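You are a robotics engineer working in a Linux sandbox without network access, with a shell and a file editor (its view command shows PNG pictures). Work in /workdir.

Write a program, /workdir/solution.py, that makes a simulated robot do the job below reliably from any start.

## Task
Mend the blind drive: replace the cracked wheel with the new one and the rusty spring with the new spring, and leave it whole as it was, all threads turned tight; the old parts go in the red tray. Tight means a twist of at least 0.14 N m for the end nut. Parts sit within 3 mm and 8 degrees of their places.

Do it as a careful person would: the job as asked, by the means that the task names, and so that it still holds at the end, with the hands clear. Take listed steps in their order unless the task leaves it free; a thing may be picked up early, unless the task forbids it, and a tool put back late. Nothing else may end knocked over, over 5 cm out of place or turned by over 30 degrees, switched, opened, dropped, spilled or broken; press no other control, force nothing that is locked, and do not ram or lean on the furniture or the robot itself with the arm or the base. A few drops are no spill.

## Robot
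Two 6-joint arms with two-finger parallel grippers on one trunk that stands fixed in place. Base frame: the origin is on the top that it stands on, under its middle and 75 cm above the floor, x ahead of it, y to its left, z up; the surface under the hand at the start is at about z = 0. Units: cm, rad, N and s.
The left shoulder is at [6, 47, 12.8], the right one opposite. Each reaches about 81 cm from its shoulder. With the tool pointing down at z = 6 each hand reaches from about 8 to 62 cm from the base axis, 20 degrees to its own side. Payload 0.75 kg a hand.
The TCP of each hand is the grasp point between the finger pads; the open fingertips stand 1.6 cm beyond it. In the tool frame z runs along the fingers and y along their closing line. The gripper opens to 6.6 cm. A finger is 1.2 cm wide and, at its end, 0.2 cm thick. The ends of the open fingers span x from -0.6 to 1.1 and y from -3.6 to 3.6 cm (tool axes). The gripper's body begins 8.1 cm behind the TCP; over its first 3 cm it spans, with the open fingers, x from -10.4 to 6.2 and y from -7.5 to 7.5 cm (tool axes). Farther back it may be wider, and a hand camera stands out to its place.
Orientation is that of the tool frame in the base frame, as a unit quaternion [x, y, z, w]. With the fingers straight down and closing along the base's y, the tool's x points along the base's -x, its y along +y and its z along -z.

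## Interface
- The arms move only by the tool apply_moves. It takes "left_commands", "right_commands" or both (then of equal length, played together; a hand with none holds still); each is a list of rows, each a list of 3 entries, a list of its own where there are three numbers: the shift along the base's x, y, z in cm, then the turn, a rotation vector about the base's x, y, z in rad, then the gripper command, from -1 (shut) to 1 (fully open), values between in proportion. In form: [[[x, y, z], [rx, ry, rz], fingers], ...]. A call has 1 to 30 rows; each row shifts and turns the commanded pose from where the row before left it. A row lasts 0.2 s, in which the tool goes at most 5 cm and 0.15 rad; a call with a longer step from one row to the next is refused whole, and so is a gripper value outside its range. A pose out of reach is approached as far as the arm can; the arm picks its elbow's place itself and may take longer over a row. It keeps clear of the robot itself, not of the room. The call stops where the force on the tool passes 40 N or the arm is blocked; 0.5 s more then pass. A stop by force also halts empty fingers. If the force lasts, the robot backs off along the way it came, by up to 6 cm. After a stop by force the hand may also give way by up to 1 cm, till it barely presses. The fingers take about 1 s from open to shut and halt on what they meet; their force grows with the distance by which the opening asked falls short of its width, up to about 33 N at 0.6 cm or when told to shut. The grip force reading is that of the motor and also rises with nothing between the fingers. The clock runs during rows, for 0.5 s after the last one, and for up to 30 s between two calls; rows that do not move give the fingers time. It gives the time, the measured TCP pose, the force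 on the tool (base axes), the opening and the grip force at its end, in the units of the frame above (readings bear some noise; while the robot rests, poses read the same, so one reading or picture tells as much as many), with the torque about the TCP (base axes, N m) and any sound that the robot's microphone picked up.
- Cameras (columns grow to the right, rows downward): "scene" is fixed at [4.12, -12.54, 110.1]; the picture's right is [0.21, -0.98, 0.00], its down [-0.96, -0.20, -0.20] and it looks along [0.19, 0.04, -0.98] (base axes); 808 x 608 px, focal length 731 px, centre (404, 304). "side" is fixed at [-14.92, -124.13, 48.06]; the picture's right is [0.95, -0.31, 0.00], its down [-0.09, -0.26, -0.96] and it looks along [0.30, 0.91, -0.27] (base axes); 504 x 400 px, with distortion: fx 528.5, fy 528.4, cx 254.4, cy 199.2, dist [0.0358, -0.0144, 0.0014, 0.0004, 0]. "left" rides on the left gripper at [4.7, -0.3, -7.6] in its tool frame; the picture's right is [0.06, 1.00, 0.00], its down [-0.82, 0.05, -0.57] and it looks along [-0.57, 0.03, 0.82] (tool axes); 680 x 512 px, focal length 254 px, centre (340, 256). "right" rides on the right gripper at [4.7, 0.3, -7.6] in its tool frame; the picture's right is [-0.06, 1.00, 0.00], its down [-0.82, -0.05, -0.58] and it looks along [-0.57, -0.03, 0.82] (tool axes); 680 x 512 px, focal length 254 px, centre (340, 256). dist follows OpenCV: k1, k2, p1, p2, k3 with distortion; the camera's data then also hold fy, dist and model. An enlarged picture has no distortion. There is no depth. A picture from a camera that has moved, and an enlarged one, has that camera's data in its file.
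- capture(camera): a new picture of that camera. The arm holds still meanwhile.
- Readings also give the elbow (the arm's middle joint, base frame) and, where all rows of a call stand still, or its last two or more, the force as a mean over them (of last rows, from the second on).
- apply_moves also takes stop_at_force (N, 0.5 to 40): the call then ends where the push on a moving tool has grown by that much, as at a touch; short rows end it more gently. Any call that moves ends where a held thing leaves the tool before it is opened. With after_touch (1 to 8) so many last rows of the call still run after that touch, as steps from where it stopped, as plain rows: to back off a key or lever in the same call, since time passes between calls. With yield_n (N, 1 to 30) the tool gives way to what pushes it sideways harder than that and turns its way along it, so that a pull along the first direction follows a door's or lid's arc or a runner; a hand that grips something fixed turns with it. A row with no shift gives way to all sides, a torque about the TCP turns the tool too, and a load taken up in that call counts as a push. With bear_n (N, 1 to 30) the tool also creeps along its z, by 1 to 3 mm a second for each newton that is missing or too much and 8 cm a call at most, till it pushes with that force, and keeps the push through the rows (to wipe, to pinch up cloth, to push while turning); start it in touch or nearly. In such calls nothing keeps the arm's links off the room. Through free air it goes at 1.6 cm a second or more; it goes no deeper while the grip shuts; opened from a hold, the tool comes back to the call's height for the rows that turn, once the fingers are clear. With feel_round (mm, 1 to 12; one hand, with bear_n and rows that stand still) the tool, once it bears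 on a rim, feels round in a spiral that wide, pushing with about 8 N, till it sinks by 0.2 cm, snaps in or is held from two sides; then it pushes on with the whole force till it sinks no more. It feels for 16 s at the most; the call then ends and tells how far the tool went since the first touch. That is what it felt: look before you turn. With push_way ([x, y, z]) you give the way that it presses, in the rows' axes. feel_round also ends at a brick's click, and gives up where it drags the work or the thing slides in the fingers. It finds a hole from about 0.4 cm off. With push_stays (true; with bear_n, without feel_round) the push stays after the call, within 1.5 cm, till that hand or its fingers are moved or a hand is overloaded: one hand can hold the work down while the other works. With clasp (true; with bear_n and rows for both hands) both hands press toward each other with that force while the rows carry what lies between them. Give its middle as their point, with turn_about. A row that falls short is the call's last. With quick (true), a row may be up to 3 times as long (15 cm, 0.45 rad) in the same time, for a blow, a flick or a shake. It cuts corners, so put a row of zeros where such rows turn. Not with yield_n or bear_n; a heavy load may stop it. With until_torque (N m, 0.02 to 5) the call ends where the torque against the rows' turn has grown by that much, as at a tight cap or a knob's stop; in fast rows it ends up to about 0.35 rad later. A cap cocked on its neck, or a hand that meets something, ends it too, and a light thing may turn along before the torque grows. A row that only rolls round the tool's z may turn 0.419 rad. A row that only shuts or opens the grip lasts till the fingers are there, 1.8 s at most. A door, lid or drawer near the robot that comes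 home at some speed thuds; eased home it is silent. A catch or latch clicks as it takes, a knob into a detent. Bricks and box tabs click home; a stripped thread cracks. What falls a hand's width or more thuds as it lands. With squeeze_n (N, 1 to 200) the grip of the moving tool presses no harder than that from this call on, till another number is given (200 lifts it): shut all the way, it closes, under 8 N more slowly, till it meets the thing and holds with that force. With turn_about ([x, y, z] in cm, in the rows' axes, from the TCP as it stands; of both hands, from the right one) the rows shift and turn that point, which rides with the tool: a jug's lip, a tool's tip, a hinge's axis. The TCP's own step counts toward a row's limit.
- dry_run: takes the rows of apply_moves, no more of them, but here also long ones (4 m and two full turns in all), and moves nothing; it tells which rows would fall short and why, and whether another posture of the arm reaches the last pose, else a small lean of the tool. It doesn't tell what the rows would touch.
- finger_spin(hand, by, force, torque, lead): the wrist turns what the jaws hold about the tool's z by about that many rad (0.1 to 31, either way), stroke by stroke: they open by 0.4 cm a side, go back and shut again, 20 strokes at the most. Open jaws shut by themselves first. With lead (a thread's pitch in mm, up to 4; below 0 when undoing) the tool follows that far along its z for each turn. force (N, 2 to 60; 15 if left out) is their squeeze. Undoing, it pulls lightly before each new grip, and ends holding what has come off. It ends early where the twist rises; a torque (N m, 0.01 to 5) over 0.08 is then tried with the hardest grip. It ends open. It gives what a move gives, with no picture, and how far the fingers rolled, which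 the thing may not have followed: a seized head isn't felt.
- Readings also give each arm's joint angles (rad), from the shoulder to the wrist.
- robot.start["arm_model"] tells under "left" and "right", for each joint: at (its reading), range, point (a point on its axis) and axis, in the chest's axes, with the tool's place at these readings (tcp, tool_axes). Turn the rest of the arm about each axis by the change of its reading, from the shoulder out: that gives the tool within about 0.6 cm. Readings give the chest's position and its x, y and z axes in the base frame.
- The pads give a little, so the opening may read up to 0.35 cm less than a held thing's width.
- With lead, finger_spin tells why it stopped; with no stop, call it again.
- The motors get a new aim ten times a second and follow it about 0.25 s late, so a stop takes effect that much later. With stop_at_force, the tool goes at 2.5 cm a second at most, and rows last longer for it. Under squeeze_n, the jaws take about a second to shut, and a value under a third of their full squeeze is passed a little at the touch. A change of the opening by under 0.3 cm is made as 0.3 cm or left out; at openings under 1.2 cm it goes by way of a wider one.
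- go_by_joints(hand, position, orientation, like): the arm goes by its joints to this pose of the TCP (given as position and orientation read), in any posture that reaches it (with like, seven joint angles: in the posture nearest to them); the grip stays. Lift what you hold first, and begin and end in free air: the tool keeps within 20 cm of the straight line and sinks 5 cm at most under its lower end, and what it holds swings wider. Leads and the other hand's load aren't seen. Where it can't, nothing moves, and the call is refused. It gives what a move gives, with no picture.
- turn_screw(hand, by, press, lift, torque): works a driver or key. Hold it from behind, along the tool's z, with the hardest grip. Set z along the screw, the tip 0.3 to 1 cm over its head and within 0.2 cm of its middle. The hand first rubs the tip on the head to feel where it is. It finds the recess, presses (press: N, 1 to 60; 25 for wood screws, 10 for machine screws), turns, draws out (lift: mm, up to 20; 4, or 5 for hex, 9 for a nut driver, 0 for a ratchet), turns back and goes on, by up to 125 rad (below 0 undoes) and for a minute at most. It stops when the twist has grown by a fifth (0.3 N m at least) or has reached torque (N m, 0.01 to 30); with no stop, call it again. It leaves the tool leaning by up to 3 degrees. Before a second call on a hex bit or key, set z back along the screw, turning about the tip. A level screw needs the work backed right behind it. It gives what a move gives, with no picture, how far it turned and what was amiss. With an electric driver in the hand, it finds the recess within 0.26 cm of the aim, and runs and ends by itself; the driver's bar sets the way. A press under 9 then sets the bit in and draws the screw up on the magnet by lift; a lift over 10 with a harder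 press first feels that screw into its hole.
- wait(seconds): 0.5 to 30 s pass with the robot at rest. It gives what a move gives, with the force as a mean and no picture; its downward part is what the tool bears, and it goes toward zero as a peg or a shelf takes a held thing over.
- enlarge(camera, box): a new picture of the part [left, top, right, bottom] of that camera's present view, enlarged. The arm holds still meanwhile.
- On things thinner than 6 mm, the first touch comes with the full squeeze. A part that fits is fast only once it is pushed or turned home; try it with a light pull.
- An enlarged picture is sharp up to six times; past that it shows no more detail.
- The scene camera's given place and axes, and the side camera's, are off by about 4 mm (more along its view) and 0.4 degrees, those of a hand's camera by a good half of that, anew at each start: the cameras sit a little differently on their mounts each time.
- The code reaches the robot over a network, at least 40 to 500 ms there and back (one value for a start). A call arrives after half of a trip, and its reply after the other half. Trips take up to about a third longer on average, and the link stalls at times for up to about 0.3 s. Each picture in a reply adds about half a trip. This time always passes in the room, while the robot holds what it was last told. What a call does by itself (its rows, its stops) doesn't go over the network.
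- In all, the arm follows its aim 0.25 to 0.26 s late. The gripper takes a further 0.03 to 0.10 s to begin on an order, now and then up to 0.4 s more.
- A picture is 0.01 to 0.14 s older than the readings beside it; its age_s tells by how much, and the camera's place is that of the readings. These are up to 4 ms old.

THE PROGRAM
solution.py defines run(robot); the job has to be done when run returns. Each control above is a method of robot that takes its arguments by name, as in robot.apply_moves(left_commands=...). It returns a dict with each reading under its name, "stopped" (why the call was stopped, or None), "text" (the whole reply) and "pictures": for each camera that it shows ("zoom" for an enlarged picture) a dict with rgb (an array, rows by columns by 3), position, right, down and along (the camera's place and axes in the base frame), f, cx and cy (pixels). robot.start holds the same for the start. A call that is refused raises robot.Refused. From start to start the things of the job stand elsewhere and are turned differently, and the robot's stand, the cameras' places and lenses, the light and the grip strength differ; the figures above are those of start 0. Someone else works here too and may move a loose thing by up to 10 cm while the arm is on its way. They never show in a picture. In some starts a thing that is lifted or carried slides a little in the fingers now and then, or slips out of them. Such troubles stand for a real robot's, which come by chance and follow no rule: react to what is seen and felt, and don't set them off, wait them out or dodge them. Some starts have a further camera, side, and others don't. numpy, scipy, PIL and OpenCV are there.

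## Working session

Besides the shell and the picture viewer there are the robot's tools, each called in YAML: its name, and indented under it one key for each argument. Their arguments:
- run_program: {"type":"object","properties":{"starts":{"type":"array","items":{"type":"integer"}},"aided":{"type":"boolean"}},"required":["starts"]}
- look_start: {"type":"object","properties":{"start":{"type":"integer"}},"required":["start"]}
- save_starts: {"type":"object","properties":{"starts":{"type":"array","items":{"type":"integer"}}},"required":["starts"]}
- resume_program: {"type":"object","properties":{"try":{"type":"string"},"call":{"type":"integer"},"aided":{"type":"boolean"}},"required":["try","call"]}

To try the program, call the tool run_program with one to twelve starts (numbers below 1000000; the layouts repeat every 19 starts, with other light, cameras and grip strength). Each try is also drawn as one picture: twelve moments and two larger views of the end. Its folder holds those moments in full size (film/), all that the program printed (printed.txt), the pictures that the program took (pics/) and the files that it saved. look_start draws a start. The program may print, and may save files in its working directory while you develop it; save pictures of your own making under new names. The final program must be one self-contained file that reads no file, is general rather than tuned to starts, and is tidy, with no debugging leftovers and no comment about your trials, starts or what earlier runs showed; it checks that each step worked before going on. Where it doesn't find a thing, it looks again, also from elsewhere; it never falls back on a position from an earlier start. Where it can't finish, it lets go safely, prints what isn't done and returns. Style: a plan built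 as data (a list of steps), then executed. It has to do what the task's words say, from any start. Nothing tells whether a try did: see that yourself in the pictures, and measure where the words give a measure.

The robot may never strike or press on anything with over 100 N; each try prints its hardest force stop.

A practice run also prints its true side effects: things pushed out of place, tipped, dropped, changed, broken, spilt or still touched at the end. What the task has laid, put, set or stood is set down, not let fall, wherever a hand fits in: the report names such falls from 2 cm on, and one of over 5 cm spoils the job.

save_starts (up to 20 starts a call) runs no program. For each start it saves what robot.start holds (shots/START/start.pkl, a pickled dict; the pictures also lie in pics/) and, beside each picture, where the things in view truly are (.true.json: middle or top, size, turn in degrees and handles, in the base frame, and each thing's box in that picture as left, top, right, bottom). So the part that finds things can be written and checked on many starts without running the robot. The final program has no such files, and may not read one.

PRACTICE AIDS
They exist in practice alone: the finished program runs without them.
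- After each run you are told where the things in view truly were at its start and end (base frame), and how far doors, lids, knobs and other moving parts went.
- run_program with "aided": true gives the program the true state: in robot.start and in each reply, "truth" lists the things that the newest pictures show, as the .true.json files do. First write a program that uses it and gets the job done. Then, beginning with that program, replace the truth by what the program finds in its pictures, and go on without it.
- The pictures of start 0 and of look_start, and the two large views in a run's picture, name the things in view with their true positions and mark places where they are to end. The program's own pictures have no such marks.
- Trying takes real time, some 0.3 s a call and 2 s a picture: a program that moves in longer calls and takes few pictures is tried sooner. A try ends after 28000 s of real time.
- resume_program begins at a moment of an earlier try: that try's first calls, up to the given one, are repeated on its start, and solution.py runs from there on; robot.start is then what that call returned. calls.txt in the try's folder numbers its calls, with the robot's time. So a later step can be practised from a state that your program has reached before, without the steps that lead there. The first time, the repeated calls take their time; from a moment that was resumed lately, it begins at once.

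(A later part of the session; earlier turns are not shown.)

```bash
cd /workdir; timeout 500 python3 fake.py 0 2>&1 | tail -70 | cut -c1-160
```

```text
[324 480s]    grip sank 0.03 [0, 0, 0]
[324 480s] error Trouble('missed')
[330 487s]    grip sank 0.05 [0, 0, 0]
[330 487s] error Trouble('missed')
[336 495s]    grip sank 0.09 [0, 0, 0]
[336 495s] error Trouble('missed')
[342 502s]    grip sank 0.08 [0, 0, 0]
[342 502s] error Trouble('missed')
[348 510s]    grip sank 0.10 [0, 0, 0]
[348 510s] error Trouble('missed')
[354 517s]    grip sank 0.00 [0, 0, 0]
[354 517s] error Trouble('missed')
[360 524s]    grip sank 0.07 [0, 0, 0]
[360 524s] error Trouble('missed')
[366 532s]    grip sank 0.06 [0, 0, 0]
[366 532s] error Trouble('missed')
[372 539s]    grip sank 0.03 [0, 0, 0]
[372 539s] error Trouble('missed')
[378 547s]    grip sank 0.05 [0, 0, 0]
[378 547s] error Trouble('missed')
[384 554s]    grip sank 0.01 [0, 0, 0]
[384 554s] error Trouble('missed')
[390 561s]    grip sank 0.01 [0, 0, 0]
[390 561s] error Trouble('missed')
[396 569s]    grip sank 0.04 [0, 0, 0]
[396 569s] error Trouble('missed')
[402 576s]    grip sank 0.07 [0, 0, 0]
[402 576s] error Trouble('missed')
[408 584s]    grip sank 0.09 [0, 0, 0]
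[408 584s] error Trouble('missed')
[414 591s]    grip sank 0.00 [0, 0, 0]
[414 591s] error Trouble('missed')
[420 598s]    grip sank 0.05 [0, 0, 0]
[420 598s] error Trouble('missed')
[426 606s]    grip sank 0.08 [0, 0, 0]
[426 606s] error Trouble('missed')
[432 613s]    grip sank 0.00 [0, 0, 0]
[432 613s] error Trouble('missed')
[438 621s]    grip sank 0.05 [0, 0, 0]
[438 621s] error Trouble('missed')
[444 628s]    grip sank -0.00 [0, 0, 0]
[444 628s] error Trouble('missed')
[450 635s]    grip sank 0.01 [0, 0, 0]
[450 635s] error Trouble('missed')
[456 643s]    grip sank 0.08 [0, 0, 0]
[456 643s] error Trouble('missed')
[462 650s]    grip sank 0.03 [0, 0, 0]
[462 650s] error Trouble('missed')
[468 658s]    grip sank 0.06 [0, 0, 0]
[468 658s] error Trouble('missed')
[474 665s]    grip sank 0.10 [0, 0, 0]
[474 665s] error Trouble('missed')
[480 672s]    grip sank 0.02 [0, 0, 0]
[480 672s] error Trouble('missed')
[486 680s]    grip sank 0.04 [0, 0, 0]
[486 680s] error Trouble('missed')
[492 687s]    grip sank 0.03 [0, 0, 0]
[492 687s] error Trouble('missed')
[498 695s]    grip sank 0.03 [0, 0, 0]
[498 695s] error Trouble('missed')
[504 702s]    grip sank 0.06 [0, 0, 0]
[504 702s] error Trouble('missed')
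[510 709s]    grip sank 0.07 [0, 0, 0]
[510 709s] error Trouble('missed')
[517 718s]    grip sank 0.04 [0, 0, 0]
[517 718s] error Trouble('missed')
[523 725s]    grip sank 0.00 [0, 0, 0]
[523 725s] error Trouble('missed')
calls 524 pictures 37 sim 727 s real 20 s nut turned 38.21
cracked wheel [-44.05  15.14   0.  ]; new wheel [ -3.91 -23.34  -0.6 ]; rusty spring [-57.99   9.03   0.  ]; new spring [ 16.   -11.38   0.  ]; tube adapter [-1
```

```bash
cd /workdir; timeout 500 python3 fake.py 0 2>&1 | head -50 | cut -c1-160; grep -n "def pointing_down" -B1 -A4 src/a_geo.py; grep -n "F.carry\|def reached" -A3 src/f_bench.py | head
```

```text
[0 0s] end nut pin -> table
[5 4s] end nut pin -> table
[6 4s] end nut pin -> table
[71 118s] end nut hand -> table
[84 145s] brass collar pin -> table
[97 167s] brass collar hand -> table
[108 182s] tube adapter pin -> table
[121 201s] tube adapter hand -> table
[132 217s] rusty spring pin -> table
[145 237s] rusty spring hand -> table
[163 266s]    grip sank 0.00 [0, 0, 0]
[166 274s] RES first ?
[167 275s] error AssertionError()
!! fall cracked wheel 0.9
[174 283s]    grip sank 0.00 [0, 0, 0]
[176 285s] RES again ?
[184 296s]    grip sank -0.07 [0, 0, 0]
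[187 303s] RES regrip ?
[189 308s] RES tiltlift ?
[191 314s] RES cone ?
[197 321s] RES tiltroll ?
[199 325s] RES sidelift ?
[204 332s] RES sideroll ?
!! off-centre grip cracked wheel [-0.01  0.62  2.69]
[215 345s]    bridge width 2.7 [-0.03  0.03 -0.06]
!! fall cracked wheel 2.7
[222 354s]    grip sank -0.12 [0, 0, 0]
[222 354s] error Trouble('missed')
[228 362s]    grip sank 0.05 [0, 0, 0]
[228 362s] error Trouble('missed')
[234 369s]    grip sank 0.05 [0, 0, 0]
[234 369s] error Trouble('missed')
[240 377s]    grip sank 0.00 [0, 0, 0]
[240 377s] error Trouble('missed')
[246 384s]    grip sank -0.00 [0, 0, 0]
[246 384s] error Trouble('missed')
[252 392s]    grip sank 0.04 [0, 0, 0]
[252 392s] error Trouble('missed')
[258 399s]    grip sank 0.04 [0, 0, 0]
[258 399s] error Trouble('missed')
[264 406s]    grip sank 0.03 [0, 0, 0]
[264 406s] error Trouble('missed')
[270 414s]    grip sank 0.08 [0, 0, 0]
[270 414s] error Trouble('missed')
[276 421s]    grip sank 0.09 [0, 0, 0]
[276 421s] error Trouble('missed')
[282 428s]    grip sank 0.04 [0, 0, 0]
[282 428s] error Trouble('missed')
[288 436s]    grip sank 0.11 [0, 0, 0]
[288 436s] error Trouble('missed')
67-
68:def pointing_down(place, yaw):
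69-    """Tool pose with the fingers down; at yaw 0 the hand camera is on the robot's side."""
70-    return pose(rot([0, 0, yaw]) @ rot([0, np.pi, 0]), place)
71-
72-
21:    def reached(self, goal):
22-        return {'table': self.place in ('table', 'tray'), 'tray': self.place == 'tray', 'tight': self.tight,
23-                'pin': self.place == 'pin' and self.pose[2, 3] < self.shape.landing + 0.35}[goal]
24-
```

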